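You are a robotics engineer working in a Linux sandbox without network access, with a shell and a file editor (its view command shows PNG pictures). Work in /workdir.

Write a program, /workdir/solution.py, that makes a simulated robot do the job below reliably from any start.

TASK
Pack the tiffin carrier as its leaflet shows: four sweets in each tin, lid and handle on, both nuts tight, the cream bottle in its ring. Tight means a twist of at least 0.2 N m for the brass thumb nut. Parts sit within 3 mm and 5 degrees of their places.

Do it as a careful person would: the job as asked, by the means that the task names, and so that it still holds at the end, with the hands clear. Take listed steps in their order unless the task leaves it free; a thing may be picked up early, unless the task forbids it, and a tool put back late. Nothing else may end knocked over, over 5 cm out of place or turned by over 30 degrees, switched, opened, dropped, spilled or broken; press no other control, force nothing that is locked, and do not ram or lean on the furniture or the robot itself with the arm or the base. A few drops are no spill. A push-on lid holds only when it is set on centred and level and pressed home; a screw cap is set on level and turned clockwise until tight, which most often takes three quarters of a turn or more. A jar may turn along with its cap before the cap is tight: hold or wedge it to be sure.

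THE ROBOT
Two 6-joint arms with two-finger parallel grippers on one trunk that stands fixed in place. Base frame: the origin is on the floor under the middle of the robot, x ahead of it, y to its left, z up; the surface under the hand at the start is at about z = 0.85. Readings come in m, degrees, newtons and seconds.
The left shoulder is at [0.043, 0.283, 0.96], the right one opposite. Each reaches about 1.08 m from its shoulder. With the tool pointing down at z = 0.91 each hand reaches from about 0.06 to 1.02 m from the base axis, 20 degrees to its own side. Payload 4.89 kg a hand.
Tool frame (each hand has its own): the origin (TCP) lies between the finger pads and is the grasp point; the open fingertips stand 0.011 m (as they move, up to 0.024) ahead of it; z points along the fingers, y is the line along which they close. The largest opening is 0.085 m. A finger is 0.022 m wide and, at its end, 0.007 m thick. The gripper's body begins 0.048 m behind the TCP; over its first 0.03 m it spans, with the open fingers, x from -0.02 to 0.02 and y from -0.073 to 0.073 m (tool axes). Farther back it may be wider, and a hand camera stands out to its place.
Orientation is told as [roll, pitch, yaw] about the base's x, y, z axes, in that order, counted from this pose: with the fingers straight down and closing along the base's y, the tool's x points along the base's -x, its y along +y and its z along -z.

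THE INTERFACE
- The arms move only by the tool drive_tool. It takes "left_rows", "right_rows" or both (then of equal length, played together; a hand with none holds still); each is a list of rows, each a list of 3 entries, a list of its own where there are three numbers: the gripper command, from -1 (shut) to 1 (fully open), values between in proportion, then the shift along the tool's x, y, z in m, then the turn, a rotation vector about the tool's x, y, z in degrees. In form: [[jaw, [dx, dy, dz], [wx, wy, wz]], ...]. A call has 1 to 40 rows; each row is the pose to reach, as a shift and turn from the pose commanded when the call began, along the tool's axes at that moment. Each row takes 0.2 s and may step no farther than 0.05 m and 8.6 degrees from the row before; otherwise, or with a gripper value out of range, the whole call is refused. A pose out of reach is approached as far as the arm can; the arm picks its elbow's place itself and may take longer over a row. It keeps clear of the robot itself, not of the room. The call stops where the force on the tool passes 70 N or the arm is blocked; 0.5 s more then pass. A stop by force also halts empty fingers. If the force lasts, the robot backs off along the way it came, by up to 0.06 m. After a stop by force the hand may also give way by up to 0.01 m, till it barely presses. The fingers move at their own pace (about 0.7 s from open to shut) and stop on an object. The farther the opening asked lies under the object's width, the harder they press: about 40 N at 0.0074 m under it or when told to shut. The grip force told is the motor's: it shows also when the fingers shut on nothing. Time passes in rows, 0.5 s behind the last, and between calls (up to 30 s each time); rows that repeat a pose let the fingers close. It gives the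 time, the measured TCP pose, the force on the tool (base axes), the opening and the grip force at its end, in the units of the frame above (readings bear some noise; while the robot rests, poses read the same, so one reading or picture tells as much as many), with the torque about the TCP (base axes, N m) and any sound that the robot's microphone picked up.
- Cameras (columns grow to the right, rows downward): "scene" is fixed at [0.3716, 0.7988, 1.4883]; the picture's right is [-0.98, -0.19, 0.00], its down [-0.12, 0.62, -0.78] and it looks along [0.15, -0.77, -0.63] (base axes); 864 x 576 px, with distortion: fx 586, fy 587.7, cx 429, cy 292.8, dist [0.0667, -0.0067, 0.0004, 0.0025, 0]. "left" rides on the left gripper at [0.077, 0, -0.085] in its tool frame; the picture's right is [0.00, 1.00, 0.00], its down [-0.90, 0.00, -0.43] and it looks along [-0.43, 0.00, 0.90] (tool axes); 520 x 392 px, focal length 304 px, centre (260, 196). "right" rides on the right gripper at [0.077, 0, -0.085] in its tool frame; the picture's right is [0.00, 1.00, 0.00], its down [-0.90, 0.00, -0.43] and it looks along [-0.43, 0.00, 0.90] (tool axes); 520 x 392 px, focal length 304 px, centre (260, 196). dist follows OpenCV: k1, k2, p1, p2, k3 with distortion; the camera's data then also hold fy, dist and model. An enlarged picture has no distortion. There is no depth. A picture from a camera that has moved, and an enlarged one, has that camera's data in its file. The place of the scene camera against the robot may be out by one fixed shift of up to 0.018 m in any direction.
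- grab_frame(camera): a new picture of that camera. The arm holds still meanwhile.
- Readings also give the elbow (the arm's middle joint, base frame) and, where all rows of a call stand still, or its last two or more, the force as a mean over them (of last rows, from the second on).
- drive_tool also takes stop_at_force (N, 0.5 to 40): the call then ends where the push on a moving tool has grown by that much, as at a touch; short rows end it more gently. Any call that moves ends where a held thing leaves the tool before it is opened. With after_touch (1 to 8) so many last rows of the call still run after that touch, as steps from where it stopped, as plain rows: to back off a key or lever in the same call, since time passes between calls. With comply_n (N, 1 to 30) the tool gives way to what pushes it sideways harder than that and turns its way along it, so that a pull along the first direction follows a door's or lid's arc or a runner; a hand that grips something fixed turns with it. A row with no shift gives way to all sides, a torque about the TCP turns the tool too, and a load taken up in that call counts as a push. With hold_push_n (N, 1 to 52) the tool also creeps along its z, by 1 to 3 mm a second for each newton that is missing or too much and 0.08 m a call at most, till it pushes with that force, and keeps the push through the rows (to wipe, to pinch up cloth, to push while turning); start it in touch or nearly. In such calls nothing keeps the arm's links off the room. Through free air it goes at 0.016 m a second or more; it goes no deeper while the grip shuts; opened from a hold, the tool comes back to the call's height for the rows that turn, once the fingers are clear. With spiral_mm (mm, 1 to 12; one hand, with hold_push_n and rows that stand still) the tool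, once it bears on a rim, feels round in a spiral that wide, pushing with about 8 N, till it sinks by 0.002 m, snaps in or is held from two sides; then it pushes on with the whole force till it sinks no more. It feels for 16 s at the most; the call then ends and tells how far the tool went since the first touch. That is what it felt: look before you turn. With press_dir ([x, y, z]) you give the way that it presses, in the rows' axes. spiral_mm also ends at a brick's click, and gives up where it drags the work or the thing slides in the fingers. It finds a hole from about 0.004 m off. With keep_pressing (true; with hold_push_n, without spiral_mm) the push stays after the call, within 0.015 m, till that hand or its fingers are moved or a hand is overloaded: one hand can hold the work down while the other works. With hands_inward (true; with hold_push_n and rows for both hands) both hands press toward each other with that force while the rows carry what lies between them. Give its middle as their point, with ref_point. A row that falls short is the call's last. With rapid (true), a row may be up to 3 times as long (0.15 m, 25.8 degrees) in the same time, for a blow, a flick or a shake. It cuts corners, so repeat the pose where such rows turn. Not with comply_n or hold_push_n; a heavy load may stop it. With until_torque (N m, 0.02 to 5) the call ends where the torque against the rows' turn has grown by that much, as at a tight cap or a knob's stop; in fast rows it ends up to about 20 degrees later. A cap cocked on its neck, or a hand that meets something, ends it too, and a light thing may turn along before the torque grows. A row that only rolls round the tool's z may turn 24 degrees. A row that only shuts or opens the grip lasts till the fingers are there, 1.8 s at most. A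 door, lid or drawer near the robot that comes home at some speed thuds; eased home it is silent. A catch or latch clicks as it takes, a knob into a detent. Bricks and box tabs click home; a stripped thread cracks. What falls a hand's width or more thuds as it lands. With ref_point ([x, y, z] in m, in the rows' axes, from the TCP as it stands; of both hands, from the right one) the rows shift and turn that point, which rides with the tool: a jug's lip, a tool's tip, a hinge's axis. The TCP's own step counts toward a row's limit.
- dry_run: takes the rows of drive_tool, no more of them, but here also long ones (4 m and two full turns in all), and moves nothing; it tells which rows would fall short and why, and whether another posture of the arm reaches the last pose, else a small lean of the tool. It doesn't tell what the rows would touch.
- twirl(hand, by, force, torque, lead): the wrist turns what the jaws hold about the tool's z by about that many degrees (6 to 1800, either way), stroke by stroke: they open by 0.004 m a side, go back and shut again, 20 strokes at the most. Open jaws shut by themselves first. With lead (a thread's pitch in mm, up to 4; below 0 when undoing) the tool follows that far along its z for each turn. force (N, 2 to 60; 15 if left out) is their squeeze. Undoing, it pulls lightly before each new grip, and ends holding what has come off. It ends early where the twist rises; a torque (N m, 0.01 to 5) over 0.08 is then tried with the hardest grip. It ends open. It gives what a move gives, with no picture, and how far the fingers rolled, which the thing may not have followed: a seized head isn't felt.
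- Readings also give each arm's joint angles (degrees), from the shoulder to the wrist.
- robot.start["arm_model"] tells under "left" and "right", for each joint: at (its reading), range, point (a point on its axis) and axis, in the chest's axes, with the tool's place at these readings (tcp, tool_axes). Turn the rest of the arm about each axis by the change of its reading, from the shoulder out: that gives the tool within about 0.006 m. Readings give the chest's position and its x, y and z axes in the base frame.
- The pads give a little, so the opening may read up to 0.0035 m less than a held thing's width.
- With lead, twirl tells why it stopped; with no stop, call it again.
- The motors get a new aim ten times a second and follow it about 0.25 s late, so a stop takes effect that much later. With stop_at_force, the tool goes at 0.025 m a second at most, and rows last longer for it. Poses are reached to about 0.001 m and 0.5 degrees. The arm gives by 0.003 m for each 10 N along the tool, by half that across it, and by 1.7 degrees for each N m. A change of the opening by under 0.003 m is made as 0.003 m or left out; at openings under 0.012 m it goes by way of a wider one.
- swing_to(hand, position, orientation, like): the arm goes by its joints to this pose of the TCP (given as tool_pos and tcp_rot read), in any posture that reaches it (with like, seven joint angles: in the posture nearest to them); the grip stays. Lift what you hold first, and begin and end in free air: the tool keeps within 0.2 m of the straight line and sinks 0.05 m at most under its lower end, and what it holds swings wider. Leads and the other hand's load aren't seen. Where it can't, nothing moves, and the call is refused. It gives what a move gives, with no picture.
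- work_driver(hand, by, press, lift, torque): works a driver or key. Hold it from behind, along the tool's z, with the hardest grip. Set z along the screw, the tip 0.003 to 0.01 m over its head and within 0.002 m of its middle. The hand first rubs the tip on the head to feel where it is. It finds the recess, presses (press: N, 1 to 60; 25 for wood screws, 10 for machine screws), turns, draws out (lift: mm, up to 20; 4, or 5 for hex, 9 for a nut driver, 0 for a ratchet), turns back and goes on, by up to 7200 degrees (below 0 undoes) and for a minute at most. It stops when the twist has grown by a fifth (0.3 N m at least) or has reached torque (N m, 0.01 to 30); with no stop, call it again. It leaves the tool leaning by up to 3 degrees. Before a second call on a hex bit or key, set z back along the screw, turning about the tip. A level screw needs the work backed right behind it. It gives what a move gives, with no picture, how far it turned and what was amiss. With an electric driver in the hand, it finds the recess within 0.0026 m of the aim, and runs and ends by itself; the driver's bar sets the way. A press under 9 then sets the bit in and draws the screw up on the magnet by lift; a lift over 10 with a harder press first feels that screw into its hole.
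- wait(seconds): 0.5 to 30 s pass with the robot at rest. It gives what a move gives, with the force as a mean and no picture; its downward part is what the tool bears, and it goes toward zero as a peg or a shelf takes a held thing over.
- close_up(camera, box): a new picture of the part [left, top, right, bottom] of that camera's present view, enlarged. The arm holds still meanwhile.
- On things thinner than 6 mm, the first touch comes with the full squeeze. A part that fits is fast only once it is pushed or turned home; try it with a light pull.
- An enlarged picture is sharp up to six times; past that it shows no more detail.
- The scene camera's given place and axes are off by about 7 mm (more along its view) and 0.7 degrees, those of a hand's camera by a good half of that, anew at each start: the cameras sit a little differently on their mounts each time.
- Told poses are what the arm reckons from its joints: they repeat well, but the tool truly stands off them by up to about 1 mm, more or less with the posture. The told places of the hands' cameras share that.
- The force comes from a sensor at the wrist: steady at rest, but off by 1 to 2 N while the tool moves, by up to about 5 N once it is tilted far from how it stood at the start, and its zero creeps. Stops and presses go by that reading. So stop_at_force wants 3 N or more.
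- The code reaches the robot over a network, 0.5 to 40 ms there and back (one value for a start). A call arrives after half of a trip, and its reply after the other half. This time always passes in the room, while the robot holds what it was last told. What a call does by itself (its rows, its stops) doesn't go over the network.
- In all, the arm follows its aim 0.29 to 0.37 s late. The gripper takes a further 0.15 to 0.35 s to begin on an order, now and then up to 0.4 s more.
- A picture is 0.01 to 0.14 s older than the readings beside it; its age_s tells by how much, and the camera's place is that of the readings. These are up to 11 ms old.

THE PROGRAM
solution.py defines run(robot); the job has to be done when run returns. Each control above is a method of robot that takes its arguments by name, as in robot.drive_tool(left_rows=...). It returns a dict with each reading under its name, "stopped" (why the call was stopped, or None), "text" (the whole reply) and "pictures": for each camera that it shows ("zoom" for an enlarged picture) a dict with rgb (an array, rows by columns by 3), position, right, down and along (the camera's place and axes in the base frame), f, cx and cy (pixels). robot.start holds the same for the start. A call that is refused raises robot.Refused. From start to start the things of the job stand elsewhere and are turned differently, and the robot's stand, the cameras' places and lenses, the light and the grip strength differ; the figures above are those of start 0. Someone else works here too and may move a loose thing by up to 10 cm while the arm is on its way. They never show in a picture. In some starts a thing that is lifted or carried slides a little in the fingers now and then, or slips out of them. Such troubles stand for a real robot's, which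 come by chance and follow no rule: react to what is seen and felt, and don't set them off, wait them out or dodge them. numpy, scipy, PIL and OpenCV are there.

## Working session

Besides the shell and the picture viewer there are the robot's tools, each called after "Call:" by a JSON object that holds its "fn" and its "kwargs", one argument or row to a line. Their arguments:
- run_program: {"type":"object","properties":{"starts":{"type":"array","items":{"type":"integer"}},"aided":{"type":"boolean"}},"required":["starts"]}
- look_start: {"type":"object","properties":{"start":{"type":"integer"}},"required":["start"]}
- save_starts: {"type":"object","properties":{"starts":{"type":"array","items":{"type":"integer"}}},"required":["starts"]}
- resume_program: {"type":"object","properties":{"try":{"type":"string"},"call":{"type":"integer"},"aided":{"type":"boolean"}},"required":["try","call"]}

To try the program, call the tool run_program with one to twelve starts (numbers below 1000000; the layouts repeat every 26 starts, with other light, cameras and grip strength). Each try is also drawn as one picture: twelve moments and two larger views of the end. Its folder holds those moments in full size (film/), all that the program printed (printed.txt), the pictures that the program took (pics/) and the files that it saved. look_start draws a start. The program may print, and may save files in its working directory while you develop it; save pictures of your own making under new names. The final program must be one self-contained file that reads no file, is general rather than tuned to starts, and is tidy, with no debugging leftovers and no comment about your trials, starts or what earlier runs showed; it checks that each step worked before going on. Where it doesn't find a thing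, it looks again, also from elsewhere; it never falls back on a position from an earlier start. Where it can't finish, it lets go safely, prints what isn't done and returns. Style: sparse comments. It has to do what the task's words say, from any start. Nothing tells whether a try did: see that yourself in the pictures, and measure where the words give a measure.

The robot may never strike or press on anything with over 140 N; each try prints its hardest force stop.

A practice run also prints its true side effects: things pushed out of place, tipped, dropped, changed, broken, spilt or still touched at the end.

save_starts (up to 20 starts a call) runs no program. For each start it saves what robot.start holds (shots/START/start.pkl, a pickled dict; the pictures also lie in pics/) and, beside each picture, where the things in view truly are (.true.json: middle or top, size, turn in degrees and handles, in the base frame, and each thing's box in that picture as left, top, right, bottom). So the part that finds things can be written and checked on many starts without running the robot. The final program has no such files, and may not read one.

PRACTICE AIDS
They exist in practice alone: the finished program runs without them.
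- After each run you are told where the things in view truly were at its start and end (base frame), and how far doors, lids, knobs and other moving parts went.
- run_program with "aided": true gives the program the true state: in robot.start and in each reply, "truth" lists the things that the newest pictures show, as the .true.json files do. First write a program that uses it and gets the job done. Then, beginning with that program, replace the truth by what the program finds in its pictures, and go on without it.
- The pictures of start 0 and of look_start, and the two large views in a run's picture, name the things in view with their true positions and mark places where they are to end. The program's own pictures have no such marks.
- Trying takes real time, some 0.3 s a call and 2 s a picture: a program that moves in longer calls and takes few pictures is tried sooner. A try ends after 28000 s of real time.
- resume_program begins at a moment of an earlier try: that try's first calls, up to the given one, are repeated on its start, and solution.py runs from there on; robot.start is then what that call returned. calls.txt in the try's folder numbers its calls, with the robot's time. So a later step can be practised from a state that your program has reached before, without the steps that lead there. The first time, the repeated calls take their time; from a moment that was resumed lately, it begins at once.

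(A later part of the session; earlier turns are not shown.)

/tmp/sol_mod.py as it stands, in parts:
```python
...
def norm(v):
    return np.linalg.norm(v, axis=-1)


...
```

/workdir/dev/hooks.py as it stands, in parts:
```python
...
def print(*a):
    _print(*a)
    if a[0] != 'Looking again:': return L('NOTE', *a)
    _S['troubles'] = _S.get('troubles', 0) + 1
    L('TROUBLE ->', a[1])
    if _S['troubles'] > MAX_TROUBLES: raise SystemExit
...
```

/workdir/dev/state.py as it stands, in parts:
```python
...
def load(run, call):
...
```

```bash
cd /workdir; cat dev/lg.py dev/ov.py dev/exp_skip.py; python3 dev/lg.py 029_start104 860 900 | cut -c1-200
```

```text
"""lg.py RUN [from to] [-v pattern]: compact log"""
import sys,re,os
a=sys.argv[1:]; pat=None
if '-v' in a: i=a.index('-v'); pat=a[i+1]; a=a[:i]
lo,hi=(int(a[1]),int(a[2])) if len(a)>2 else (0,10**9)
c=0; out=[]; cur=''; dry=0
for l in open(f'/workdir/runs/{a[0]}/log.txt',errors='replace'):
    m=re.match(r'\[(\d+) (\d+)\] *(.*)',l)
    if not m: out.append(l.rstrip()[:200]); continue
    c,t,s=int(m[1]),m[2],re.sub(r' cpu [\d.]+','',m[3])
    if not lo<=c<=hi: continue
    if pat is not None:
        if re.search(pat,s): out.append(f'{c} '+re.sub(r' +',' ',s)[:330])
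        continue
    if s.startswith('=== STEP'): out.append(f'{c}/{t}s {s[9:15]}:')
    elif not out: out.append('')
    if s.startswith('seek'): m=re.search(r'seek (.).*?\((\S+) (\S+) \S+ t(\S+)',s); out[-1]+=f' {m[1]}({float(m[2]):.0f},{float(m[3]):.0f} t{float(m[4]):.0f})'
    elif s.startswith('identify inspect'): out[-1]+=' i'+s[17:20]+re.search(r'score -?0(\S+)',s)[1]
    elif s.startswith('fit inspect'): out[-1]+=' i'+re.search(r'share (\S+)',s)[1]
    elif s.startswith('grip') and float(s.split()[7])>0.25: out[-1]+=f' g{s.split()[5]}/{s.split()[7]}'
    elif s.startswith('guess load_seen'): out[-1]+=' '+re.search(r'score -?0(\S+)',s)[1]
    elif s.startswith('touch') and 'True' in s: out[-1]+=' T'+re.search(r'left \[.* (\S+) *\] F',s)[1]
    elif s.startswith('set_aside'): out[-1]+=' ASIDE'
    elif s.startswith('guess check_sweets'): m=re.search(r't([\d.]+) y.*moved \[ *(\S+) +(\S+) +(\S+?) *\] score -?0(\S+)',s); out[-1]+=f' c{(float(m[2])**2+float(m[3])**2)**.5:.1f}/{float(m[1]):.0f}'
    elif re.match('guess check_(nuts|bottle)',s): m=re.search(r'\(\S+ \S+ (\S+) t.*score -?0(\S+)',s); out[-1]+=f' z{float(m[1])-858:.1f}s{m[2]}'
    elif s.startswith('fit check_layer'): m=re.search(r't([\d.]+) y.*moved (\[.*\]).*share (\S+)',s); out[-1]+=f' L{m[2]}t{m[1]} {m[3]}'
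    elif s.startswith('feel_for'): out[-1]+=' SPIRAL'+s[20:]
    elif s.startswith('drive_tool stopped') and '|' in s and 'left the tool' not in s and 'tool_pos' in s: out[-1]+=' ['+re.sub(r'(left|right)_(tcp_rot|ft_torque|tool_pos|finger_force)[^;]*;?','',s[20:])[:330]+']'
    elif s.startswith('dry'): out[-1]+='d'
    elif re.match('TROUBLE|survey|twirl|exit|END|NOTE|Traceback',s) or 'stopped:' in s and 'held thing left' not in s: out.append(f'   {c} '+re.sub(r' +',' ',s).replace('the twist at the wrist rose to the torque asked for','MET').replace(' | gre 100 | yel 100 | pin 100 | lid 100 | han 100','')[:250]); out.append('    ')
if os.environ.get('Q'): out=[o for o in out if not re.fullmatch(r'\d+/\d+s (golden|flower|coconu): d* ?i\w+\.[3-9]\d .\([-0-9,]* t0\)( g[0-9./]*)?( \.[2-9]\d)+( c[012]\.\d/[0-5])+',o) and 'strokes 7 None' not in o and 'strokes 5 None' not in o and not re.fullmatch(r' *z17[0-3]\S+ z17[0-3]\S+',o) and not re.fullmatch(r'\d+/\d+s (green |yellow|pink t|lid|handle): i0.[7-9]\d .\S+ t0\) g\S+ T[4-6]\S* L.*',o)]
print('\n'.join(re.sub(r'd{4,}',lambda m:f' d*{len(m[0])}',o) for o in out if o.strip()))
"""ov.py RUN from to [pattern]: sheet of overlays"""
import sys, glob, cv2, numpy as np, re
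run, a, b = sys.argv[1], int(sys.argv[2]), int(sys.argv[3]); pat = sys.argv[4] if len(sys.argv) > 4 else ''
fs = [f for f in sorted(glob.glob(f'/workdir/runs/{run}/ov_*.jpg')) if a <= int(f.split('ov_')[1][:4]) <= b and re.search(pat, f.split('ov_')[1])]
rows, row, W = [], [], 1750
for f in fs:
    im = cv2.imread(f)
    if sum(i.shape[1] for i in row) + im.shape[1] > W: rows.append(row); row = []
    row.append(im)
rows.append(row); rows = [np.hstack(r) for r in rows[:5]]; w = max(r.shape[1] for r in rows)
cv2.imwrite('/workdir/pics/m1.png', np.vstack([np.pad(r, ((0, 0), (0, w - r.shape[1]), (0, 0))) for r in rows])); print(len(fs))
Carrier.free_slots = property(lambda s: [])
_ol = Carrier.outline
Carrier.outline = lambda s: TIN if s.top.kind in TINS else _ol(s)
MAX_TROUBLES = 3; MAX_STEPS = 14
 g26.0/21.0 .47 .50 .44 .45
   873 NOTE offset [-0.2 -1.5 0. ]
     T10.4 [None |   left_force: [5.5, 2.4, 7.1] ; left_mean force: [0.08, 0.87, 7.01] ;  left_grip_width: 0.026 ;  the left tool went since the first touch: [-0.0003, -0.0029, -0.0011]] SPIRAL 1050.8
   877 twirl 1700 0.1 rolled 1010.0 strokes 7 None []
   878 twirl 690.0 0.1 rolled 690.0 strokes 5 None []
   888 TROUBLE -> the carrier is not where it was
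```

```bash
cd /workdir; python3 dev/lg.py 029_start104 272 435 -v '^(?!identify find_small|dry)' | cut -c1-220; python3 dev/ov.py 029_start104 283 315; python3 dev/lg.py 029_start104 860 1050 -v '^(?!identify find_small|dry)' | cut -c1-220
```

```text
272 fit measure (666.3 -20.2 865.0 t0.1 y90.1) moved [-0.2 0.2 -0.3] 0.1 share 0.93
272 fit measure (665.8 -20.3 858.0 t0.0 y89.9) moved [0. 0. 0.] 0.0 share 0.00
272 guess check_sweets coconut pudding (689.7 3.0 883.2 t4.0 y90.1) moved [-1. -1.3 -0.7] score 0.53 
272 guess check_sweets coconut pudding (689.4 -44.8 883.4 t1.5 y90.1) moved [-1.4 -0.1 -0.5] score 0.49 
272 guess check_sweets coconut pudding (642.1 4.2 883.4 t4.2 y90.1) moved [ 0.3 -0. -0.5] score 0.58 
272 === STEP coconut pudding
280 identify inspect coconut pudding (433.5 -14.2 865.5 t30.1 y-8.3) score 0.70 
282 seek right coconut pudding (433.5 -14.2 865.5 t30.1 y-8.3) hold [422. -14. 884.] yaw 1 lean [ 0. -30. 0.]
284 guess close_in coconut pudding (434.7 -14.0 865.4 t30.1 y-8.3) moved [ 1.2 0.2 -0.1] score 0.76 
286 touch right False left [0.4 0.4 0.6] F [-0.1 0. 0.9] T [-0.05 0.06 0.02]
287 grip right asked 29.4 width 30.0 squeeze 1.4
288 guess load_seen coconut pudding (434.3 -13.9 865.6 t30.4 y-8.2) moved [-0.3 -0.4 0.3] score 0.64 
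290 guess load_seen coconut pudding (433.7 -14.3 926.0 t30.4 y-8.2) moved [-0.6 -0.4 0.9] score 0.66 
290 regard_load coconut pudding (0.6 -0.0 21.4 t179.8 y-172.4) w 30.0 sq 0.9
292 guess load_seen coconut pudding (530.2 60.0 897.5 t0.2 y29.8) moved [ 0.1 -0.3 0.3] score 0.62 
292 regard_load coconut pudding (0.6 0.1 22.3 t179.8 y-172.4) w 30.0 sq 0.8
293 touch right False left [0.3 0.4 0.2] F [ 0.2 -0.3 0.1] T [0.02 0.01 0. ]
294 grip right asked 38.0 width 37.6 squeeze 0.2
295 set_aside (530.3 60.5 867.2 t0.2 y29.8)
295 === STEP coconut pudding
302 identify inspect coconut pudding (530.3 58.8 867.5 t0.1 y0.0) score 0.71 
302 seek left coconut pudding (530.3 58.8 867.5 t0.1 y0.0) hold [530. 59. 889.] yaw -50 lean [0. 0. 0.]
304 guess close_in coconut pudding (530.6 58.2 867.4 t0.1 y0.0) moved [ 0.3 -0.6 -0. ] score 0.77 
306 touch left False left [0.3 0. 0.4] F [ 0.1 -0.5 0.2] T [0.09 0. 0.01]
307 drive_tool stopped: stopped in row 3 (left hand): the held thing left the tool; the commanded pose is now the measured one | 
308 grip left asked 29.4 width 30.0 squeeze 0.0
309 guess load_seen coconut pudding (531.2 58.6 867.6 t0.0 y0.3) moved [0.3 0.3 0.3] score 0.65 
311 guess load_seen coconut pudding (530.9 58.4 921.6 t0.1 y0.3) moved [ 0.2 0.2 -5.3] score 0.00 
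311 trouble in regard_load the coconut pudding has slipped
311 TROUBLE -> the coconut pudding has slipped
313 guess load_seen coconut pudding (570.2 -119.8 897.7 t0.1 y0.3) moved [0. 0. 0.] score 0.00 
313 trouble in regard_load the coconut pudding has slipped
314 touch left False left [ 0.3 -0.2 0. ] F [ 0.3 -0.9 0. ] T [0.15 0.04 0. ]
315 grip left asked 38.0 width 38.0 squeeze 0.1
316 set_aside (570.3 -120.2 867.0 t0.1 y-0.2)
405 fit find (666.0 -20.0 864.7 t0.3 y90.3) moved [ 0. 0. -0.] 0.0 share 0.92
405 fit find (495.6 -359.7 858.8 t0.1 y89.8) moved [-0. -0.1 -0.1] 0.1 share 0.92
405 fit find (671.0 155.0 858.7 t0.0 y-0.0) moved [-0. 0. 0.] 0.0 share 0.95
405 fit find (467.1 354.2 858.7 t0.1 y99.8) moved [-0. 0. -0.1] 0.1 share 0.88
405 fit find (485.8 -130.1 858.2 t0.1 y89.9) moved [-0. 0. 0.] 0.0 share 0.91
405 survey coc 58 | gol 60/23 51 47 46 | flo 62 59 57 43 | thu 62 31/87 | cre 67 21/88 20/88 20/86 | yel 100 | pin 100 | lid 100 | han 100
405 === STEP coconut pudding
411 identify inspect coconut pudding (531.4 59.8 867.9 t0.0 y0.0) score 0.52 
411 seek right coconut pudding (531.4 59.8 867.9 t0.0 y0.0) hold [531. 60. 890.] yaw 30 lean [0. 0. 0.]
413 guess close_in coconut pudding (531.5 60.6 867.9 t0.0 y0.0) moved [ 0.1 0.7 -0. ] score 0.69 
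415 touch right False left [ 0.7 0.1 -0.1] F [ 0.7 -0.1 0.3] T [0. 0.09 0.01]
416 drive_tool stopped: stopped in row 3 (right hand): the held thing left the tool; the commanded pose is now the measured one | 
417 grip right asked 29.0 width 29.6 squeeze 1.5
418 guess load_seen coconut pudding (531.7 60.4 868.5 t0.0 y0.0) moved [ 0. -0. 0.2] score 0.64 
420 guess load_seen coconut pudding (531.3 60.3 929.0 t0.1 y0.0) moved [ 0.1 -0.1 0.6] score 0.64 
420 regard_load coconut pudding (0.6 -0.1 21.4 t179.8 y-150.0) w 29.6 sq 1.9
422 guess load_seen coconut pudding (641.2 -44.5 1061.3 t0.1 y20.2) moved [ 0.2 -0.1 0.5] score 0.57 
422 regard_load coconut pudding (0.6 -0.1 21.6 t179.8 y-150.0) w 29.6 sq 1.4
423 fit measure (665.8 -20.1 865.1 t0.1 y90.4) moved [-0.1 -0.1 0.1] 0.1 share 0.94
423 fit measure (665.4 -19.8 858.0 t0.0 y90.2) moved [0.1 0.5 0. ] 0.0 share 0.95
425 guess load_seen coconut pudding (641.5 -44.4 909.5 t0.0 y20.2) moved [0. 0.1 0.3] score 0.53 
425 regard_load coconut pudding (0.6 0.1 21.7 t179.8 y-150.0) w 29.6 sq 1.3
426 fit measure (665.6 -19.7 865.1 t0.1 y90.4) moved [-0.2 0.4 0. ] 0.0 share 0.74
426 fit measure (665.2 -19.3 858.0 t0.0 y90.3) moved [0. 0. 0.] 0.0 share 0.00
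428 touch right False left [-0.1 0.1 0.4] F [-0.3 -0.2 0.3] T [ 0.01 -0.04 0.01]
429 grip right asked 38.0 width 38.4 squeeze 0.2
435 fit measure (665.8 -20.2 865.5 t0.1 y90.2) moved [ 0.2 -0.5 0.4] 0.2 share 0.89
435 fit measure (665.4 -19.8 858.0 t0.0 y90.1) moved [0. 0. 0.] 0.0 share 0.00
435 guess check_sweets coconut pudding (689.8 2.6 883.8 t0.7 y90.2) moved [-0.4 -1.8 -0.7] score 0.51 
435 guess check_sweets coconut pudding (690.0 -45.1 883.4 t2.8 y90.2) moved [-0.4 -0.6 -1.1] score 0.48 
435 guess check_sweets coconut pudding (641.7 4.5 882.9 t4.6 y90.2) moved [ 0.4 0.2 -1.6] score 0.63 
435 guess check_sweets coconut pudding (641.4 -46.6 884.2 t1.2 y90.2) moved [-0. -1.9 -0.3] score 0.49 
435 === STEP yellow tin
9
860 guess close_in thumb nut (534.6 179.6 868.0 t0.1 y0.0) moved [ 0.6 -0.5 0. ] score 0.66 
862 touch left False left [ 0.5 0.1 -0.4] F [-0.1 -0.6 0.5] T [ 0.1 -0.01 0.01]
863 grip left asked 19.5 width 26.0 squeeze 21.0
864 guess load_seen thumb nut (535.1 180.1 868.3 t0.1 y0.0) moved [0.3 0.3 0.3] score 0.47 
866 guess load_seen thumb nut (534.5 180.2 929.4 t0.2 y-0.0) moved [0.3 0.2 0.7] score 0.50 
866 regard_load thumb nut (0.2 -0.1 16.1 t179.7 y139.9) w 26.0 sq 20.7
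868 guess load_seen thumb nut (666.0 54.5 1093.0 t0.2 y-14.9) moved [0.4 0.2 0.1] score 0.44 
868 regard_load thumb nut (0.3 0.0 16.7 t179.7 y139.9) w 26.0 sq 20.8
869 fit measure (666.2 -20.3 1004.6 t0.2 y89.9) moved [ 0.1 -0. -0. ] 0.1 share 0.89
869 fit measure (666.1 -20.6 858.0 t0.0 y89.9) moved [ 0.1 -0.3 0. ] 0.1 share 0.95
871 guess load_seen thumb nut (666.2 54.6 1058.5 t0.3 y-15.3) moved [0.3 0.2 0.4] score 0.45 
871 regard_load thumb nut (0.3 -0.0 16.4 t179.7 y139.9) w 26.0 sq 20.8
872 fit put_nut (666.1 -20.5 858.0 t0.0 y89.9) moved [ 0. 0.1 -0. ] 0.0 share 1.00
873 NOTE offset [-0.2 -1.5 0. ]
875 touch left True left [-0.6 0.3 10.4] F [ 0.8 0.1 -1.3] T [0.05 0.1 0. ]
876 drive_tool stopped: None | left_tool_pos: [0.6655, 0.0504, 1.0508] ; left_tcp_rot: [0.1, 0.1, -57.2] ; left_force: [5.5, 2.4, 7.1] ; left_mean force: [0.08, 0.87, 7.01] ; left_ft_torque: [0.28, 0.02, 0.03] ; left_gri
876 feel_for_hole NOTE z 1050.8
877 twirl 1700 0.1 rolled 1010.0 strokes 7 None []
878 twirl 690.0 0.1 rolled 690.0 strokes 5 None []
879 grip left asked 43.0 width 42.8 squeeze 0.1
888 fit measure (663.4 -22.1 1003.4 t1.3 y90.5) moved [-2.8 -1.9 -1.2] 1.7 share 0.35
888 TROUBLE -> the carrier is not where it was
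979 fit find (660.4 -22.9 1005.1 t0.0 y86.2) moved [-0.1 -0. 0.1] 0.1 share 0.73
979 survey coc | gol 28/77 20/81 | thu 45/85 | cre 65 43/86
985 fit measure (660.5 -22.9 1005.3 t0.3 y86.2) moved [ 0. -0. 0.7] 0.1 share 0.84
985 fit measure (660.7 -23.2 858.0 t0.0 y86.3) moved [ 0.3 -0.1 0. ] 0.2 share 0.93
985 guess check_nuts thumb nut (665.3 52.2 1032.0 t0.1 y86.3) moved [-0.3 0.6 1.6] score 0.56 
985 guess check_nuts thumb nut (655.4 -98.1 1024.9 t0.1 y86.3) moved [-0.5 -0. -5.5] score 0.00 
985 === STEP thumb nut
993 fit measure (660.2 -22.9 1005.7 t0.3 y86.2) moved [-0.3 -0. 0.4] 0.0 share 0.85
993 fit measure (660.4 -23.2 858.1 t0.0 y86.3) moved [-0. 0. 0.1] 0.0 share 0.92
1000 identify inspect thumb nut (424.8 -79.2 864.1 t85.6 y11.8) score 0.38 
1004 seek right thumb nut (424.8 -79.2 864.1 t85.6 y11.8) hold [411. -78. 877.] yaw -3 lean [ -2. -45. 0.]
1006 guess close_in thumb nut (425.5 -79.2 864.2 t85.6 y11.7) moved [ 0.7 -0. 0.1] score 0.51 
1008 touch right False left [-0.5 0.4 -0.1] F [-0.6 1.2 2.1] T [-0.14 0.15 -0.09]
1009 grip right asked 19.5 width 26.4 squeeze 20.6
1010 guess load_seen thumb nut (424.7 -79.2 865.0 t85.6 y12.6) moved [-0.8 -0.3 0.7] score 0.39 
1012 guess load_seen thumb nut (424.8 -79.4 924.7 t85.6 y12.6) moved [-0.6 -0.2 0.6] score 0.42 
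1012 regard_load thumb nut (-0.5 0.1 19.4 t139.4 y178.5) w 26.4 sq 20.6
1014 guess load_seen thumb nut (530.6 59.4 900.0 t0.3 y105.0) moved [ 0.1 -0.8 -0.8] score 0.39 
1014 regard_load thumb nut (-0.4 0.4 21.3 t139.4 y178.5) w 26.4 sq 20.7
1015 touch right False left [ 0.2 -0.8 0.3] F [-0.7 -1. 2. ] T [0.21 0. 0.07]
1016 grip right asked 31.5 width 31.9 squeeze 0.0
1017 set_aside (530.1 59.2 867.3 t0.2 y105.0)
1017 === STEP thumb nut
1023 fit measure (660.4 -22.9 1005.2 t0.3 y86.2) moved [ 0.2 0.1 -0.5] 0.0 share 0.86
1023 fit measure (660.6 -23.2 858.1 t0.0 y86.3) moved [-0. -0. 0.1] 0.0 share 0.93
1029 identify inspect thumb nut (530.5 58.8 868.7 t0.0 y-0.0) score 0.63 
1029 seek right thumb nut (530.5 58.8 868.7 t0.0 y-0.0) hold [531. 59. 886.] yaw 30 lean [0. 0. 0.]
1031 guess close_in thumb nut (530.6 59.3 868.7 t0.1 y-0.0) moved [0. 0.4 0. ] score 0.69 
1033 touch right False left [0.1 0.7 0.1] F [-0.4 0.4 0.7] T [-0.05 -0.06 -0.01]
1034 grip right asked 19.5 width 26.8 squeeze 27.5
1035 guess load_seen thumb nut (530.5 59.4 869.4 t0.1 y0.5) moved [ 0.2 -0.3 0.7] score 0.45 
1037 guess load_seen thumb nut (530.6 59.4 929.1 t0.1 y0.5) moved [ 0.2 -0.1 0.3] score 0.45 
1037 regard_load thumb nut (0.4 0.2 17.4 t179.9 y-150.2) w 26.8 sq 27.3
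1039 guess load_seen thumb nut (656.5 -98.7 1094.2 t0.1 y-33.7) moved [ 0.1 -0.3 0.8] score 0.44 
1039 regard_load thumb nut (0.4 0.1 16.9 t179.9 y-150.2) w 26.8 sq 27.3
1040 fit measure (660.3 -22.9 1005.2 t0.3 y86.3) moved [-0.2 -0. 0. ] 0.1 share 0.86
1040 fit measure (660.6 -23.0 858.0 t0.0 y86.5) moved [0.1 0.2 0. ] 0.1 share 0.89
1042 guess load_seen thumb nut (655.9 -97.6 1058.6 t0.1 y-33.6) moved [ 0. -0.2 1. ] score 0.43 
1042 regard_load thumb nut (0.5 0.2 16.7 t179.9 y-150.2) w 26.8 sq 26.9
1043 fit put_nut (660.6 -23.0 858.0 t0.0 y86.5) moved [0. 0. 0.] 0.0 share 0.00
1045 touch right True left [ 0.3 0.5 11.9] F [-0.8 1.2 -0.4] T [-0.09 -0.07 -0.02]
1046 drive_tool stopped: None | right_tool_pos: [0.654, -0.0989, 1.0516] ; right_tcp_rot: [-0.3, -0.2, -3.3] ; right_force: [1.6, -6.6, 8.3] ; right_mean force: [-0.05, -0.56, 7.61] ; right_ft_torque: [-0.19, -0.02, -0.1
1046 feel_for_hole NOTE z 1051.6
1047 twirl 1700 0.1 rolled 851.0 strokes 7 None []
1048 twirl 849.0 0.1 rolled 849.0 strokes 6 None []
1049 grip right asked 44.5 width 44.5 squeeze 0.1
```

View /workdir/pics/m1.png

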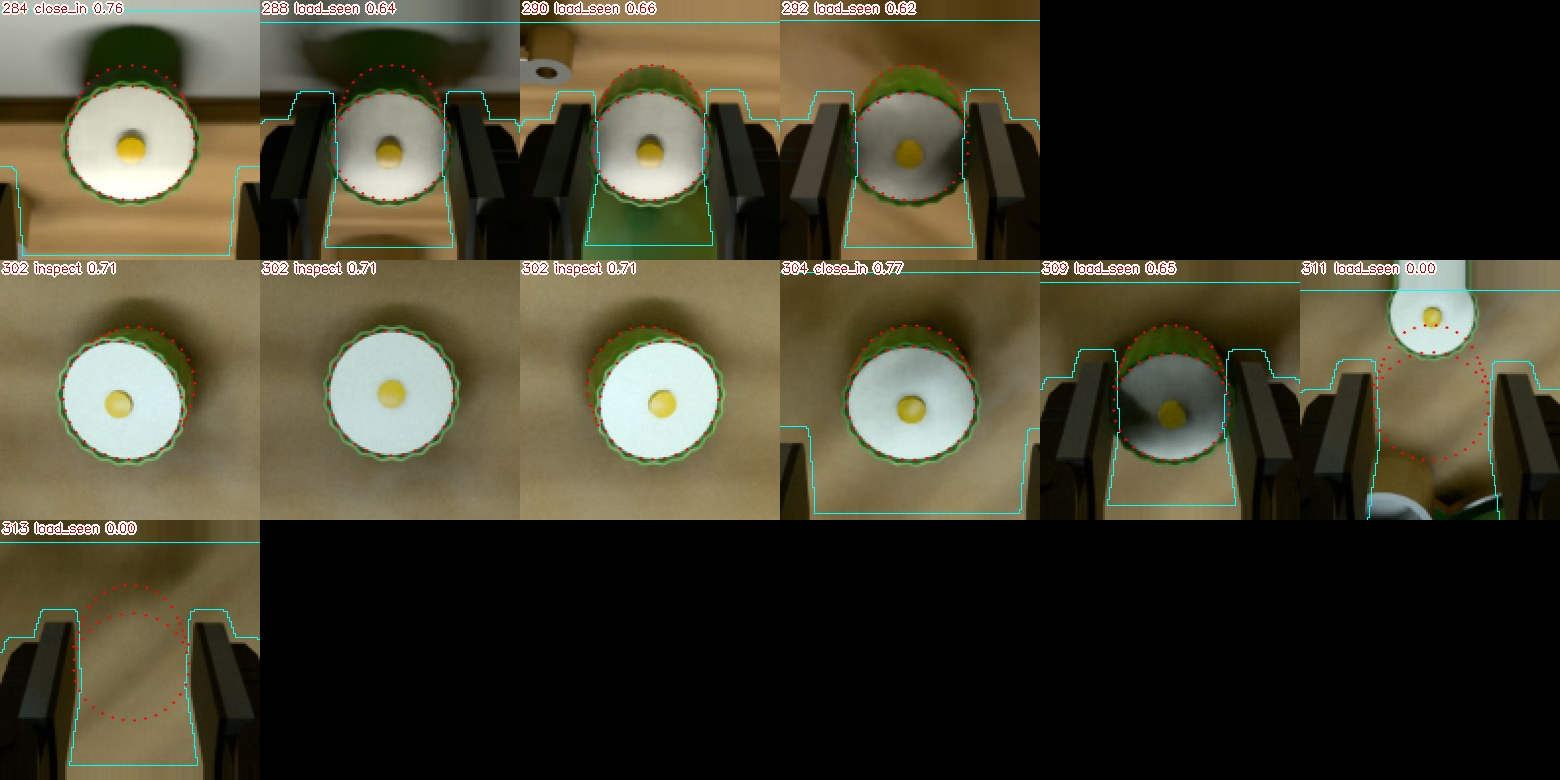

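```bash
cd /workdir; ls runs/029_start104 | grep -v -E "^ov_|^state_"; cat runs/029_start104/printed.txt; ls shots | head -40; python3 - <<'E'
import json,glob
f=sorted(glob.glob('/workdir/shots/0/pics/*scene*.true.json'))[0]
d=json.load(open(f)); d=d if isinstance(d,list) else d['things']
for t in d[:8]: print(t)
E
sed -n 300,312p runs/029_start104/calls.txt | cut -c1-250
```

```text
calls.txt
film
film.png
log.txt
pics
printed.txt
solution.py
Looking again: the coconut pudding has slipped
Looking again: the carrier is not where it was
The carrier is packed.
0
1
10
11
12
13
14
15
16
17
18
19
2
20
21
22
23
24
25
3
4
5
6
7
8
9
{'name': 'tiffin frame', 'centre': [0.641, -0.02, 0.945], 'size': [0.174, 0.176, 0.175], 'yaw': -90.0, 'tilt': 0, 'foot_top_z': [0.858, 1.033], 'box': [316, 163, 413, 286]}
{'name': 'green tiffin tin', 'centre': [0.745, 0.326, 0.882], 'size': [0.168, 0.124, 0.048], 'yaw': -3.0, 'tilt': 0, 'foot_top_z': [0.858, 0.906], 'box': [160, 343, 279, 434]}
{'name': 'coconut pudding', 'centre': [0.753, -0.393, 0.868], 'size': [0.033, 0.033, 0.02], 'yaw': 162.0, 'tilt': 0, 'foot_top_z': [0.858, 0.878], 'box': [354, 162, 369, 170]}
{'name': 'coconut pudding', 'centre': [0.627, -0.43, 0.864], 'size': [0.033, 0.033, 0.02], 'yaw': 136.0, 'tilt': 25, 'foot_top_z': [0.846, 0.883], 'box': [422, 159, 425, 167]}
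{'name': 'coconut pudding', 'centre': [0.558, -0.153, 0.868], 'size': [0.033, 0.033, 0.02], 'yaw': 10.0, 'tilt': 0, 'foot_top_z': [0.858, 0.878], 'box': [415, 217, 433, 233]}
{'name': 'coconut pudding', 'centre': [0.433, -0.014, 0.865], 'size': [0.033, 0.033, 0.02], 'yaw': -98.0, 'tilt': 31, 'foot_top_z': [0.847, 0.884], 'box': [470, 265, 490, 285]}
{'name': 'yellow tiffin tin', 'centre': [0.67, 0.155, 0.882], 'size': [0.168, 0.124, 0.048], 'yaw': 0.0, 'tilt': 0, 'foot_top_z': [0.858, 0.906], 'box': [264, 277, 368, 350]}
{'name': 'golden yolk sweet', 'centre': [0.681, -0.363, 0.871], 'size': [0.033, 0.033, 0.026], 'yaw': 90.0, 'tilt': 0, 'foot_top_z': [0.858, 0.884]}
300 324.1 s close_up
301 325.6 s drive_tool
302 325.6 s close_up
303 330.6 s drive_tool
304 330.6 s close_up
305 331.6 s drive_tool
306 333.8 s drive_tool
307 335.8 s drive_tool
308 337.0 s drive_tool
309 337.0 s close_up
310 338.6 s drive_tool
311 338.6 s close_up
312 342.4 s drive_tool
```

```bash
cd /workdir; cat dev/exp_g2.py dev/exp_g3.py | head -90; ls runs | tr '\n' ' '
```

```text
def EXPERIMENT(robot):
    def g(w, n=3):
        r = robot.drive_tool(right_rows=[[w / 42.5 - 1, [0, 0, 0], [0, 0, 0]]] * n)
        L(w, r['stopped'], r['time'], r['right_grip_width'], r['right_finger_force'], r['right_force'])
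    def shot(n):
        cv2.imwrite(n + '.png', robot.close_up(camera='right', box=[130, 180, 390, 376])['pictures']['zoom']['rgb'][..., ::-1])
    shot('a')
    for w in (37, 33): g(w)
    for i, w in enumerate((31, 30, 29, 28, 27, 26, 24)):
        g(w); g(w, 5)
        if i in (1, 6): shot('b%d' % i)
        g(36)
    shot('c')
def EXPERIMENT(robot):
    p = Packer(robot); arm = p.arms[1]; ims = []
    def shot(text):
        im = cv2.resize(robot.close_up(camera='right', box=[160, 200, 360, 350])['pictures']['zoom']['rgb'], (300, 226), interpolation=cv2.INTER_AREA)
        cv2.putText(im, text, (2, 14), 0, 0.5, (255, 0, 0), 1); ims.append(im)
    spots = [(0.578, -0.233), (0.728, -0.278), (0.788, -0.104), (0.745, -0.165)]
    for spot, asks in zip(spots, ((36, 32), (36, 31), (36, 30), (30,))):
        thing = min(p.loose, key=lambda t: norm(t.pose.p[:2] - spot))
        p.inspect(arm, thing)
        hold = p.best_hold(arm, thing, all_round(thing.pose), 0.03)[1]
        p.go(arm, hold.pose.backed(0.04), hold.open); arm.touch(hold.pose); shot(str(asks))
        for w in asks: arm.grip(w * MM)
        shot('grip')
        arm.rest(3); L('rest', arm.width, arm.squeeze)
        L(arm.play(arm.path([hold.pose.raised(0.03)] * 2, 0.02)), arm.width, arm.squeeze)
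        arm.rest(8); L('rest', arm.width, arm.squeeze); shot('lifted')
        L(arm.play(arm.path([hold.pose] * 2, 0.02)), arm.width, arm.squeeze)
        arm.grip(0.044); arm.rest(2); shot('released')
        arm.move(hold.pose.backed(0.04))
    cv2.imwrite('g.png', np.vstack([np.hstack(ims[i:i + 4]) for i in range(0, 16, 4)])[..., ::-1])
003_start0 004_start0 005_start0 005_start22 005_start23 005_start8 006_start0 007_start0 008_start0 008_start3 009_start26 009_start27 009_start28 009_start29 009_start30 009_start31 009_start32 009_start33 009_start34 010_start0 011_start26 011_start27 012_start26 013_start27 013_start28 013_start29 013_start30 013_start35 013_start36 013_start37 013_start42 013_start45 013_start46 014_start26 015_start26 016_start26 017_start26 018_start26 018_start28 019_start26 020_start26 021_start26 022_start26 023_start28 023_start29 023_start33 023_start48 024_start26 024_start33 024_start41 024_start48 025_start52 025_start53 025_start57 025_start59 026_start56 026_start58 026_start60 026_start64 027_start65 027_start66 027_start69 027_start70 027_start73 027_start75 028_start76 028_start77 028_start78 028_start79 028_start80 028_start81 028_start87 028_start88 029_start102 029_start103 029_start104 029_start105 029_start106 029_start107 029_start113 029_start114 
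```

```bash
cd /workdir; cat > dev/grips.py <<'E'
import re,glob,sys,numpy as np,collections
rows=[]
for f in sorted(glob.glob('/workdir/runs/02[3-9]*/log.txt')+glob.glob('/workdir/runs/0[3-9][0-9]*/log.txt')):
    if f.split('/')[3][:3] < (sys.argv[1] if len(sys.argv)>1 else '0'): continue
    kind=None; cur=None
    for l in open(f,errors='replace'):
        m=re.search(r'\[(\d+) \d+\] seek (\w+) (.*?) \(.* t([\d.]+) y.*lean \[(.*)\]',l)
        if m: kind=m[3]; cur=dict(run=f.split('/')[3],call=int(m[1]),kind=kind,side=m[2],tilt=float(m[4]),lean=np.linalg.norm([float(x) for x in m[5].split()]),grip=None,flick=0,reg=[],slip=False)
        if cur is None: continue
        if 'held thing left' in l and 'drive_tool' in l: cur['flick']+=1
        m=re.search(r'grip \w+ asked ([\d.]+) width ([\d.]+) squeeze ([-\d.]+)',l)
        if m and cur['grip'] is None: cur['grip']=tuple(map(float,m.groups())); rows.append(cur)
        elif m: cur=None; continue
        m=re.search(r'regard_load .*\((\S+) (\S+) (\S+) t.* w ([\d.]+) sq ([-\d.]+)',l)
        if m: cur['reg'].append(tuple(map(float,m.groups())))
        if 'trouble in regard' in l and not cur['slip']: cur['slip']=len(cur['reg'])+1
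if __name__=='__main__':
  for kind in ('coconut pudding','golden yolk sweet','flower dumpling'):
    R=[r for r in rows if r['kind']==kind]
    print(kind,len(R))
    for a in sorted({r['grip'][0] for r in R}):
        Q=[r for r in R if r['grip'][0]==a]
        w=np.array([r['grip'][1] for r in Q]); s=np.array([r['grip'][2] for r in Q])
        print('  ask',a,len(Q),'width',np.percentile(w,[0,10,50,90,100]).round(1),'sq',np.percentile(s,[0,10,50,90,100]).round(1),'slips',sum(bool(r['slip']) for r in Q),'flick',sum(bool(r['flick']) for r in Q))
    for r in R:
        if r['slip'] or r['flick']: print('     ',r['run'],r['call'],r['side'],'t%.0f l%.0f'%(r['tilt'],r['lean']),r['grip'],'flick',r['flick'],'slip',r['slip'],[(x[2],x[3],x[4]) for x in r['reg']])
E
python3 dev/grips.py 025
```

```text
coconut pudding 111
  ask 28.6 20 width [28.4 28.4 28.8 29.6 29.6] sq [0.1 0.2 1.  2.3 4. ] slips 2 flick 2
  ask 29.0 18 width [28.9 29.1 29.6 29.6 29.6] sq [0.  0.3 0.6 1.4 1.8] slips 2 flick 3
  ask 29.4 73 width [26.  29.5 30.  30.4 30.8] sq [0.  0.6 1.3 2.  2.6] slips 4 flick 11
      025_start53 259 right t0 l0 (29.4, 29.6, 0.3) flick 1 slip 1 []
      025_start57 290 right t0 l0 (29.4, 29.6, 0.6) flick 1 slip 1 []
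      025_start57 396 right t0 l0 (29.0, 29.6, 1.8) flick 1 slip 1 []
      025_start59 195 right t0 l0 (29.4, 30.0, 0.6) flick 1 slip 1 []
      025_start59 346 right t0 l0 (29.0, 29.2, 0.6) flick 1 slip 1 []
      025_start59 533 right t0 l0 (28.6, 28.8, 0.1) flick 1 slip 1 []
      025_start59 726 right t0 l0 (28.6, 28.8, 0.7) flick 1 slip 1 []
      027_start66 225 right t21 l25 (29.4, 29.5, 0.9) flick 1 slip False [(21.9, 29.5, 0.9), (20.4, 29.5, 0.6)]
      027_start70 171 right t0 l0 (29.4, 29.9, 0.8) flick 2 slip False [(22.5, 29.9, 1.4), (21.5, 29.9, 1.1), (22.0, 29.9, 0.8)]
      027_start73 332 right t0 l0 (29.4, 30.1, 1.8) flick 1 slip False [(21.6, 30.1, 1.9), (21.5, 30.1, 1.8), (21.6, 30.1, 1.5)]
      029_start103 167 right t0 l0 (29.4, 29.4, 0.2) flick 1 slip False [(22.0, 29.4, 0.1), (22.4, 29.4, 0.4), (21.9, 29.4, 0.1)]
      029_start104 200 right t0 l0 (29.4, 29.6, 0.3) flick 1 slip False [(21.8, 29.6, 0.0), (21.8, 29.6, 0.6), (21.6, 29.6, 0.4)]
      029_start104 302 left t0 l0 (29.4, 30.0, 0.0) flick 1 slip 1 []
      029_start104 411 right t0 l0 (29.0, 29.6, 1.5) flick 1 slip False [(21.4, 29.6, 1.9), (21.6, 29.6, 1.4), (21.7, 29.6, 1.3)]
      029_start107 285 left t0 l0 (29.4, 30.4, 1.2) flick 1 slip False [(22.1, 30.4, 1.2), (22.2, 30.4, 0.8), (21.9, 30.4, 1.1)]
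      029_start113 209 right t0 l0 (29.4, 26.0, 0.1) flick 1 slip False [(24.7, 29.6, 0.2)]
golden yolk sweet 69
  ask 30.2 69 width [31.8 31.9 32.5 32.9 32.9] sq [ 2.5  2.9  4.1  6.5 10.2] slips 1 flick 1
      029_start103 587 right t0 l0 (30.2, 32.0, 3.9) flick 1 slip 1 []
flower dumpling 86
  ask 30.2 9 width [30.  30.6 30.8 30.8 30.8] sq [0.6 0.8 1.1 1.7 1.9] slips 1 flick 1
  ask 30.6 3 width [30.8 30.9 31.2 31.5 31.6] sq [0.5 0.6 0.9 1.1 1.2] slips 1 flick 2
  ask 31.0 74 width [29.9 31.1 31.4 31.7 32. ] sq [0.  0.1 0.5 1.1 2.1] slips 6 flick 19
      025_start52 570 right t0 l0 (31.0, 32.0, 1.2) flick 1 slip 1 []
      025_start52 793 right t0 l0 (30.6, 31.6, 0.9) flick 1 slip 1 []
      025_start52 919 right t0 l0 (30.2, 30.8, 1.3) flick 1 slip 1 []
      027_start66 644 right t0 l0 (31.0, 31.2, 0.3) flick 1 slip False [(19.1, 31.2, 0.4), (19.5, 31.2, 0.3), (19.1, 31.2, 1.1)]
      027_start69 545 right t0 l0 (31.0, 31.2, 1.1) flick 1 slip False [(18.5, 31.2, 1.0), (19.0, 31.2, 0.9), (18.8, 31.2, 1.0)]
      027_start69 629 right t0 l0 (31.0, 31.6, 0.4) flick 1 slip False [(18.9, 31.6, 0.2), (18.3, 31.6, 0.2), (18.9, 31.6, 0.7)]
      027_start70 437 right t0 l0 (31.0, 31.5, 0.3) flick 1 slip False [(18.6, 31.5, 0.0), (17.9, 31.5, 0.3), (18.4, 31.5, 0.2)]
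      027_start70 519 right t0 l0 (31.0, 31.5, 0.7) flick 1 slip False [(22.1, 31.5, 0.4), (21.4, 31.5, 0.9), (21.6, 31.5, 0.9)]
      027_start73 634 right t0 l0 (31.0, 30.1, 2.1) flick 1 slip False [(18.9, 30.1, 1.7), (19.1, 30.1, 1.2)]
      027_start75 641 right t26 l5 (31.0, 31.6, 0.4) flick 1 slip False [(17.5, 31.6, 0.8), (17.6, 31.6, 0.1)]
      029_start102 468 right t0 l0 (31.0, 31.2, 0.6) flick 1 slip False [(18.2, 31.2, 0.7), (17.6, 31.2, 1.1), (18.1, 31.2, 1.3)]
      029_start102 525 right t0 l0 (31.0, 31.9, 0.4) flick 1 slip False [(19.1, 31.9, 0.2), (20.1, 31.9, 0.4), (20.6, 31.9, 0.5)]
      029_start103 852 right t0 l0 (31.0, 31.7, 0.2) flick 1 slip False [(18.9, 31.7, 0.2), (17.9, 31.7, 0.1), (19.3, 31.7, 0.2)]
      029_start104 654 right t0 l0 (31.0, 31.5, 0.6) flick 1 slip False [(18.4, 31.5, 1.0), (19.2, 31.5, 0.8), (18.8, 31.5, 1.0)]
      029_start105 494 right t0 l0 (31.0, 31.1, 0.5) flick 1 slip False [(18.3, 31.1, 0.7), (17.7, 31.1, 0.3), (17.4, 31.1, 0.4)]
      029_start105 550 right t26 l20 (31.0, 31.4, 0.4) flick 1 slip False [(17.5, 31.1, 0.6), (17.6, 31.4, 1.1)]
      029_start105 604 right t84 l10 (31.0, 31.4, 0.1) flick 0 slip 2 [(16.6, 31.4, 0.3)]
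      029_start106 588 right t0 l0 (31.0, 31.3, 1.4) flick 1 slip False [(18.6, 31.3, 0.2), (19.5, 31.3, 1.3), (18.9, 31.3, 0.9)]
      029_start107 512 right t0 l0 (31.0, 31.9, 0.3) flick 1 slip False [(18.8, 31.9, 0.4), (19.0, 31.9, 0.4), (18.6, 31.9, 0.3)]
      029_start107 604 right t84 l10 (31.0, 31.3, 0.4) flick 0 slip 2 [(17.2, 31.3, 0.3)]
      029_start113 630 right t0 l0 (31.0, 31.6, 0.1) flick 1 slip False [(19.4, 31.6, 0.3), (19.5, 31.6, 0.8), (19.6, 31.6, 0.1)]
      029_start113 739 right t0 l0 (31.0, 31.6, 0.2) flick 1 slip 2 [(19.5, 31.6, 0.2)]
      029_start113 1064 right t83 l40 (31.0, 31.6, 0.2) flick 0 slip 1 [(18.4, 31.6, 1.1)]
      029_start113 1177 right t0 l0 (30.6, 30.8, 0.5) flick 1 slip False [(17.9, 30.8, 0.5), (18.1, 30.8, 0.6), (17.9, 30.8, 0.6)]
      029_start114 565 right t0 l0 (31.0, 31.7, 0.0) flick 1 slip False [(19.8, 31.7, 0.1), (21.7, 31.7, 0.1), (21.6, 31.7, 0.3)]
      029_start114 596 right t85 l10 (31.0, 31.7, 0.3) flick 0 slip 2 [(21.4, 31.7, 0.5)]
```

```bash
cd /workdir; for r in 015_start26 016_start26 017_start26 018_start26 019_start26 020_start26 021_start26 022_start26; do echo "== $r $(grep -c . runs/$r/log.txt)"; grep -vE "fit |identify|guess|dry|survey|calibrate|touch|seek|STEP" runs/$r/log.txt | cut -c1-130 | sed 's/ cpu.*//' | head -42; done
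```

```text
== 015_start26 1701
[5463 3171] END
== 016_start26 67
[139 114] grip left asked 0.0 width 4.0 squeeze 28.8
[141 115] regard_load green tin (-0.4 60.3 51.2 t179.6 y-179.7) w 4.0 sq 28.1
[143 120] regard_load green tin (0.6 60.5 54.4 t179.4 y-179.7) w 4.0 sq 28.7
[148 132] grip left asked 15.0 width 14.7 squeeze 0.1
[167 159] drive_tool stopped: stopped in row 3 (right hand): the held thing left the tool; the commanded pose is now the measured 
[167 159] grip right asked 29.8 width 40.0 squeeze 0.1
[168 160] grip right asked 33.8 width 33.7 squeeze 0.1
[169 162] grip right asked 29.2 width 29.3 squeeze 2.1
[170 163] TROUBLE in regard_load the coconut pudding slipped out
[170 163] exit
[170 163] END
== 017_start26 24
[2 159] 37 None 158.8 0.0372 0.1 [0.0, 0.6, 0.3]
[3 160] 33 None 160.4 0.0332 0.0 [0.2, 1.0, 0.2]
[4 162] 31 None 161.7 0.0308 1.3 [0.4, 0.5, 0.8]
[5 163] 31 None 163.3 0.0308 0.9 [0.1, 0.6, 1.0]
[6 165] 36 None 164.8 0.0363 0.0 [0.2, 0.4, 0.2]
[7 166] 30 None 166.4 0.0304 1.5 [0.0, 0.7, 1.2]
[8 168] 30 None 168.1 0.0304 0.7 [0.1, 0.9, 0.9]
[10 170] 36 None 169.6 0.0361 0.0 [0.1, 0.9, 0.5]
[11 171] 29 None 171.2 0.0299 2.2 [0.2, 0.4, 1.2]
[12 173] 29 None 172.9 0.0299 1.4 [0.1, 0.6, 1.4]
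[13 174] 36 None 174.3 0.0363 0.0 [0.4, 0.5, 0.4]
[14 176] 28 None 176.0 0.0288 2.6 [0.1, 0.4, 1.6]
[15 178] 28 None 177.6 0.0288 2.6 [0.1, 0.7, 1.7]
[16 179] 36 None 179.3 0.0363 0.1 [0.4, 0.6, 0.4]
[17 181] 27 None 180.9 0.0288 3.2 [0.0, 0.8, 1.5]
[18 183] 27 None 182.6 0.0288 2.2 [0.6, 0.8, 1.6]
[19 184] 36 None 184.0 0.0361 0.1 [0.2, 0.8, -0.1]
[20 186] 26 None 185.7 0.0279 3.5 [0.1, 0.3, 1.8]
[21 187] 26 None 187.3 0.0279 3.0 [-0.2, 0.5, 1.8]
[22 189] 36 None 189.0 0.0363 0.0 [0.1, 0.7, 0.2]
[23 191] 24 None 190.6 0.0268 5.8 [0.0, 0.5, 2.0]
[24 192] 24 None 192.3 0.0268 5.3 [0.1, 0.6, 2.1]
[26 194] 36 None 193.9 0.0361 0.0 [0.2, 0.4, 0.0]
[27 194] END
== 018_start26 121
[140 113] grip left asked 0.0 width 4.0 squeeze 28.9
[142 115] regard_load green tin (-0.5 60.6 52.1 t179.6 y-179.2) w 4.0 sq 28.7
[144 119] regard_load green tin (0.4 61.0 52.2 t179.5 y-179.2) w 4.0 sq 29.3
[149 132] grip left asked 15.0 width 14.7 squeeze 0.0
[168 159] grip right asked 27.5 width 28.8 squeeze 2.7
[170 160] regard_load coconut pudding (0.3 -0.4 22.2 t179.1 y169.7) w 28.4 sq 2.5
[172 165] regard_load coconut pudding (0.2 -0.5 22.4 t179.1 y169.7) w 28.8 sq 3.3
[175 167] regard_load coconut pudding (0.8 -0.1 24.1 t163.9 y169.3) w 28.8 sq 3.3
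[179 172] grip right asked 38.0 width 38.1 squeeze 0.0
[285 245] grip right asked 27.5 width 28.8 squeeze 2.2
[287 247] regard_load coconut pudding (-0.2 -0.1 22.1 t179.3 y-170.3) w 28.8 sq 2.0
[289 251] regard_load coconut pudding (0.1 -0.2 20.5 t178.9 y-170.3) w 28.8 sq 1.6
[292 253] regard_load coconut pudding (0.7 -0.5 22.7 t162.7 y-169.9) w 28.8 sq 2.8
[296 258] grip right asked 38.0 width 38.5 squeeze 0.1
[301 264] exit
[301 264] END
== 019_start26 24
[124 0] {'stopped': None, 'text': "right hand would fall short: row 1 (row 1: the arm would meet the robot's body; short by 0.128 
[125 0] {'stopped': None, 'text': 'every row is in reach', 'every row is in reach': ''}
[152 114] coconut pudding 10
[178 163] golden yolk sweet 10
[204 213] flower dumpling 10
[207 223] grip right asked 31.0 width 31.2 squeeze 0.7
[208 225] grip right asked 37.0 width 37.2 squeeze 0.1
[209 226] grip right asked 30.0 width 30.8 squeeze 1.0
[210 228] grip right asked 37.0 width 37.2 squeeze 0.0
[211 230] drive_tool stopped: stopped in row 3 (right hand): the held thing left the tool; the commanded pose is now the measured 
[212 232] grip right asked 29.0 width 29.7 squeeze 0.4
[213 233] grip right asked 37.0 width 37.6 squeeze 0.1
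[214 235] drive_tool stopped: stopped in row 3 (right hand): the held thing left the tool; the commanded pose is now the measured 
[215 236] grip right asked 28.0 width 28.4 squeeze 0.1
[216 238] grip right asked 37.0 width 37.6 squeeze 0.1
[244 289] thumb nut 10
[270 332] cream bottle 10
[270 332] END
== 020_start26 36
[134 80] grip right asked 36.0 width 36.1 squeeze 0.1
[135 82] grip right asked 32.0 width 32.3 squeeze 0.3
[137 86] rest 0.0323 0.2
[138 87] None 0.0323 0.2
[139 95] rest 0.0323 0.1
[141 97] None 0.0323 0.3
[142 98] grip right asked 44.0 width 44.0 squeeze 0.1
[155 115] grip right asked 36.0 width 36.1 squeeze 0.0
[156 117] grip right asked 31.0 width 31.7 squeeze 0.6
[158 120] rest 0.0317 0.2
[159 121] None 0.0317 0.8
[160 130] rest 0.0317 0.5
[162 131] None 0.0317 0.3
[163 133] grip right asked 44.0 width 44.4 squeeze 0.1
[176 149] grip right asked 36.0 width 35.6 squeeze 0.1
[177 151] grip right asked 30.0 width 29.9 squeeze 0.3
[179 154] rest 0.0299 0.9
[180 156] None 0.0299 1.2
[181 164] rest 0.0299 0.8
[183 166] None 0.0299 0.6
[184 167] grip right asked 44.0 width 44.0 squeeze 0.0
[197 184] grip right asked 30.0 width 30.8 squeeze 0.4
[199 188] rest 0.0308 1.3
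[200 189] None 0.0308 1.2
[201 197] rest 0.0308 0.3
[203 199] None 0.0308 0.7
[204 200] grip right asked 44.0 width 44.4 squeeze 0.1
[207 204] END
== 021_start26 491
[167 158] grip right asked 29.4 width 29.9 squeeze 1.6
[170 160] regard_load coconut pudding (-0.1 -0.2 22.5 t179.9 y170.1) w 29.9 sq 1.4
[172 164] regard_load coconut pudding (-0.0 -0.1 22.6 t179.9 y170.1) w 29.9 sq 1.5
[175 166] regard_load coconut pudding (-0.0 0.3 22.5 t179.9 y170.1) w 29.9 sq 0.7
[179 171] grip right asked 38.0 width 37.6 squeeze 0.0
[193 188] grip right asked 29.4 width 30.4 squeeze 1.1
[196 189] regard_load coconut pudding (-0.1 0.2 22.6 t179.8 y-170.0) w 30.4 sq 1.0
[198 193] regard_load coconut pudding (-0.1 0.0 22.3 t179.8 y-170.0) w 30.4 sq 1.3
[201 195] regard_load coconut pudding (-0.1 -0.0 21.6 t179.8 y-170.0) w 30.4 sq 1.5
[205 199] grip right asked 38.0 width 38.1 squeeze 0.0
[287 225] grip right asked 29.4 width 29.9 squeeze 0.8
[290 227] regard_load coconut pudding (-0.4 -0.0 24.6 t179.6 y88.7) w 29.9 sq 0.6
[292 233] regard_load coconut pudding (-0.4 -0.2 25.6 t179.6 y88.7) w 29.9 sq 1.0
[294 237] grip right asked 38.0 width 37.6 squeeze 0.0
[295 239] set_aside (530.6 60.5 866.6 t0.2 y119.8)
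[306 259] drive_tool stopped: stopped in row 3 (left hand): the held thing left the tool; the commanded pose is now the measured o
[307 260] grip left asked 29.4 width 29.7 squeeze 0.7
[310 261] regard_load coconut pudding (-0.1 0.1 21.6 t179.7 y129.9) w 29.7 sq 0.1
[312 264] regard_load coconut pudding (-0.0 -0.2 21.2 t179.7 y129.9) w 29.7 sq 0.5
[315 266] regard_load coconut pudding (-0.1 -0.2 22.0 t179.7 y129.9) w 29.7 sq 0.0
[319 271] grip left asked 38.0 width 38.5 squeeze 0.0
[688 310] grip right asked 29.4 width 29.9 squeeze 1.5
[691 312] regard_load coconut pudding (0.5 0.2 21.7 t179.8 y-174.0) w 29.9 sq 1.0
[693 316] regard_load coconut pudding (0.6 0.2 22.1 t179.8 y-174.0) w 29.9 sq 1.2
[695 320] grip right asked 38.0 width 37.6 squeeze 0.1
[696 322] set_aside (531.0 60.2 867.4 t0.1 y30.0)
[707 342] grip left asked 29.4 width 29.9 squeeze 1.4
[710 343] regard_load coconut pudding (0.2 0.1 22.1 t179.7 y130.0) w 29.7 sq 0.9
[712 348] regard_load coconut pudding (0.3 -0.7 21.9 t179.7 y130.0) w 29.7 sq 1.6
[715 350] regard_load coconut pudding (0.2 -0.5 23.5 t179.7 y130.0) w 29.7 sq 1.1
[719 355] grip left asked 38.0 width 38.5 squeeze 0.0
[742 380] grip left asked 0.0 width 4.0 squeeze 28.6
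[744 382] regard_load yellow tin (1.0 60.2 51.6 t179.6 y-1.2) w 4.0 sq 29.2
[746 387] regard_load yellow tin (0.4 60.5 55.9 t179.3 y-3.3) w 4.0 sq 28.5
[751 397] grip left asked 15.0 width 14.7 squeeze 0.0
[757 404] exit
[757 404] END
== 022_start26 40
[848 463] grip right asked 30.2 width 32.3 squeeze 4.1
[851 465] regard_load golden yolk sweet (-0.3 -0.3 18.8 t179.9 y-170.0) w 32.3 sq 3.7
[853 468] regard_load golden yolk sweet (-0.2 -0.0 19.4 t179.9 y-170.0) w 32.3 sq 3.9
[854 468] exit
[854 468] END
```

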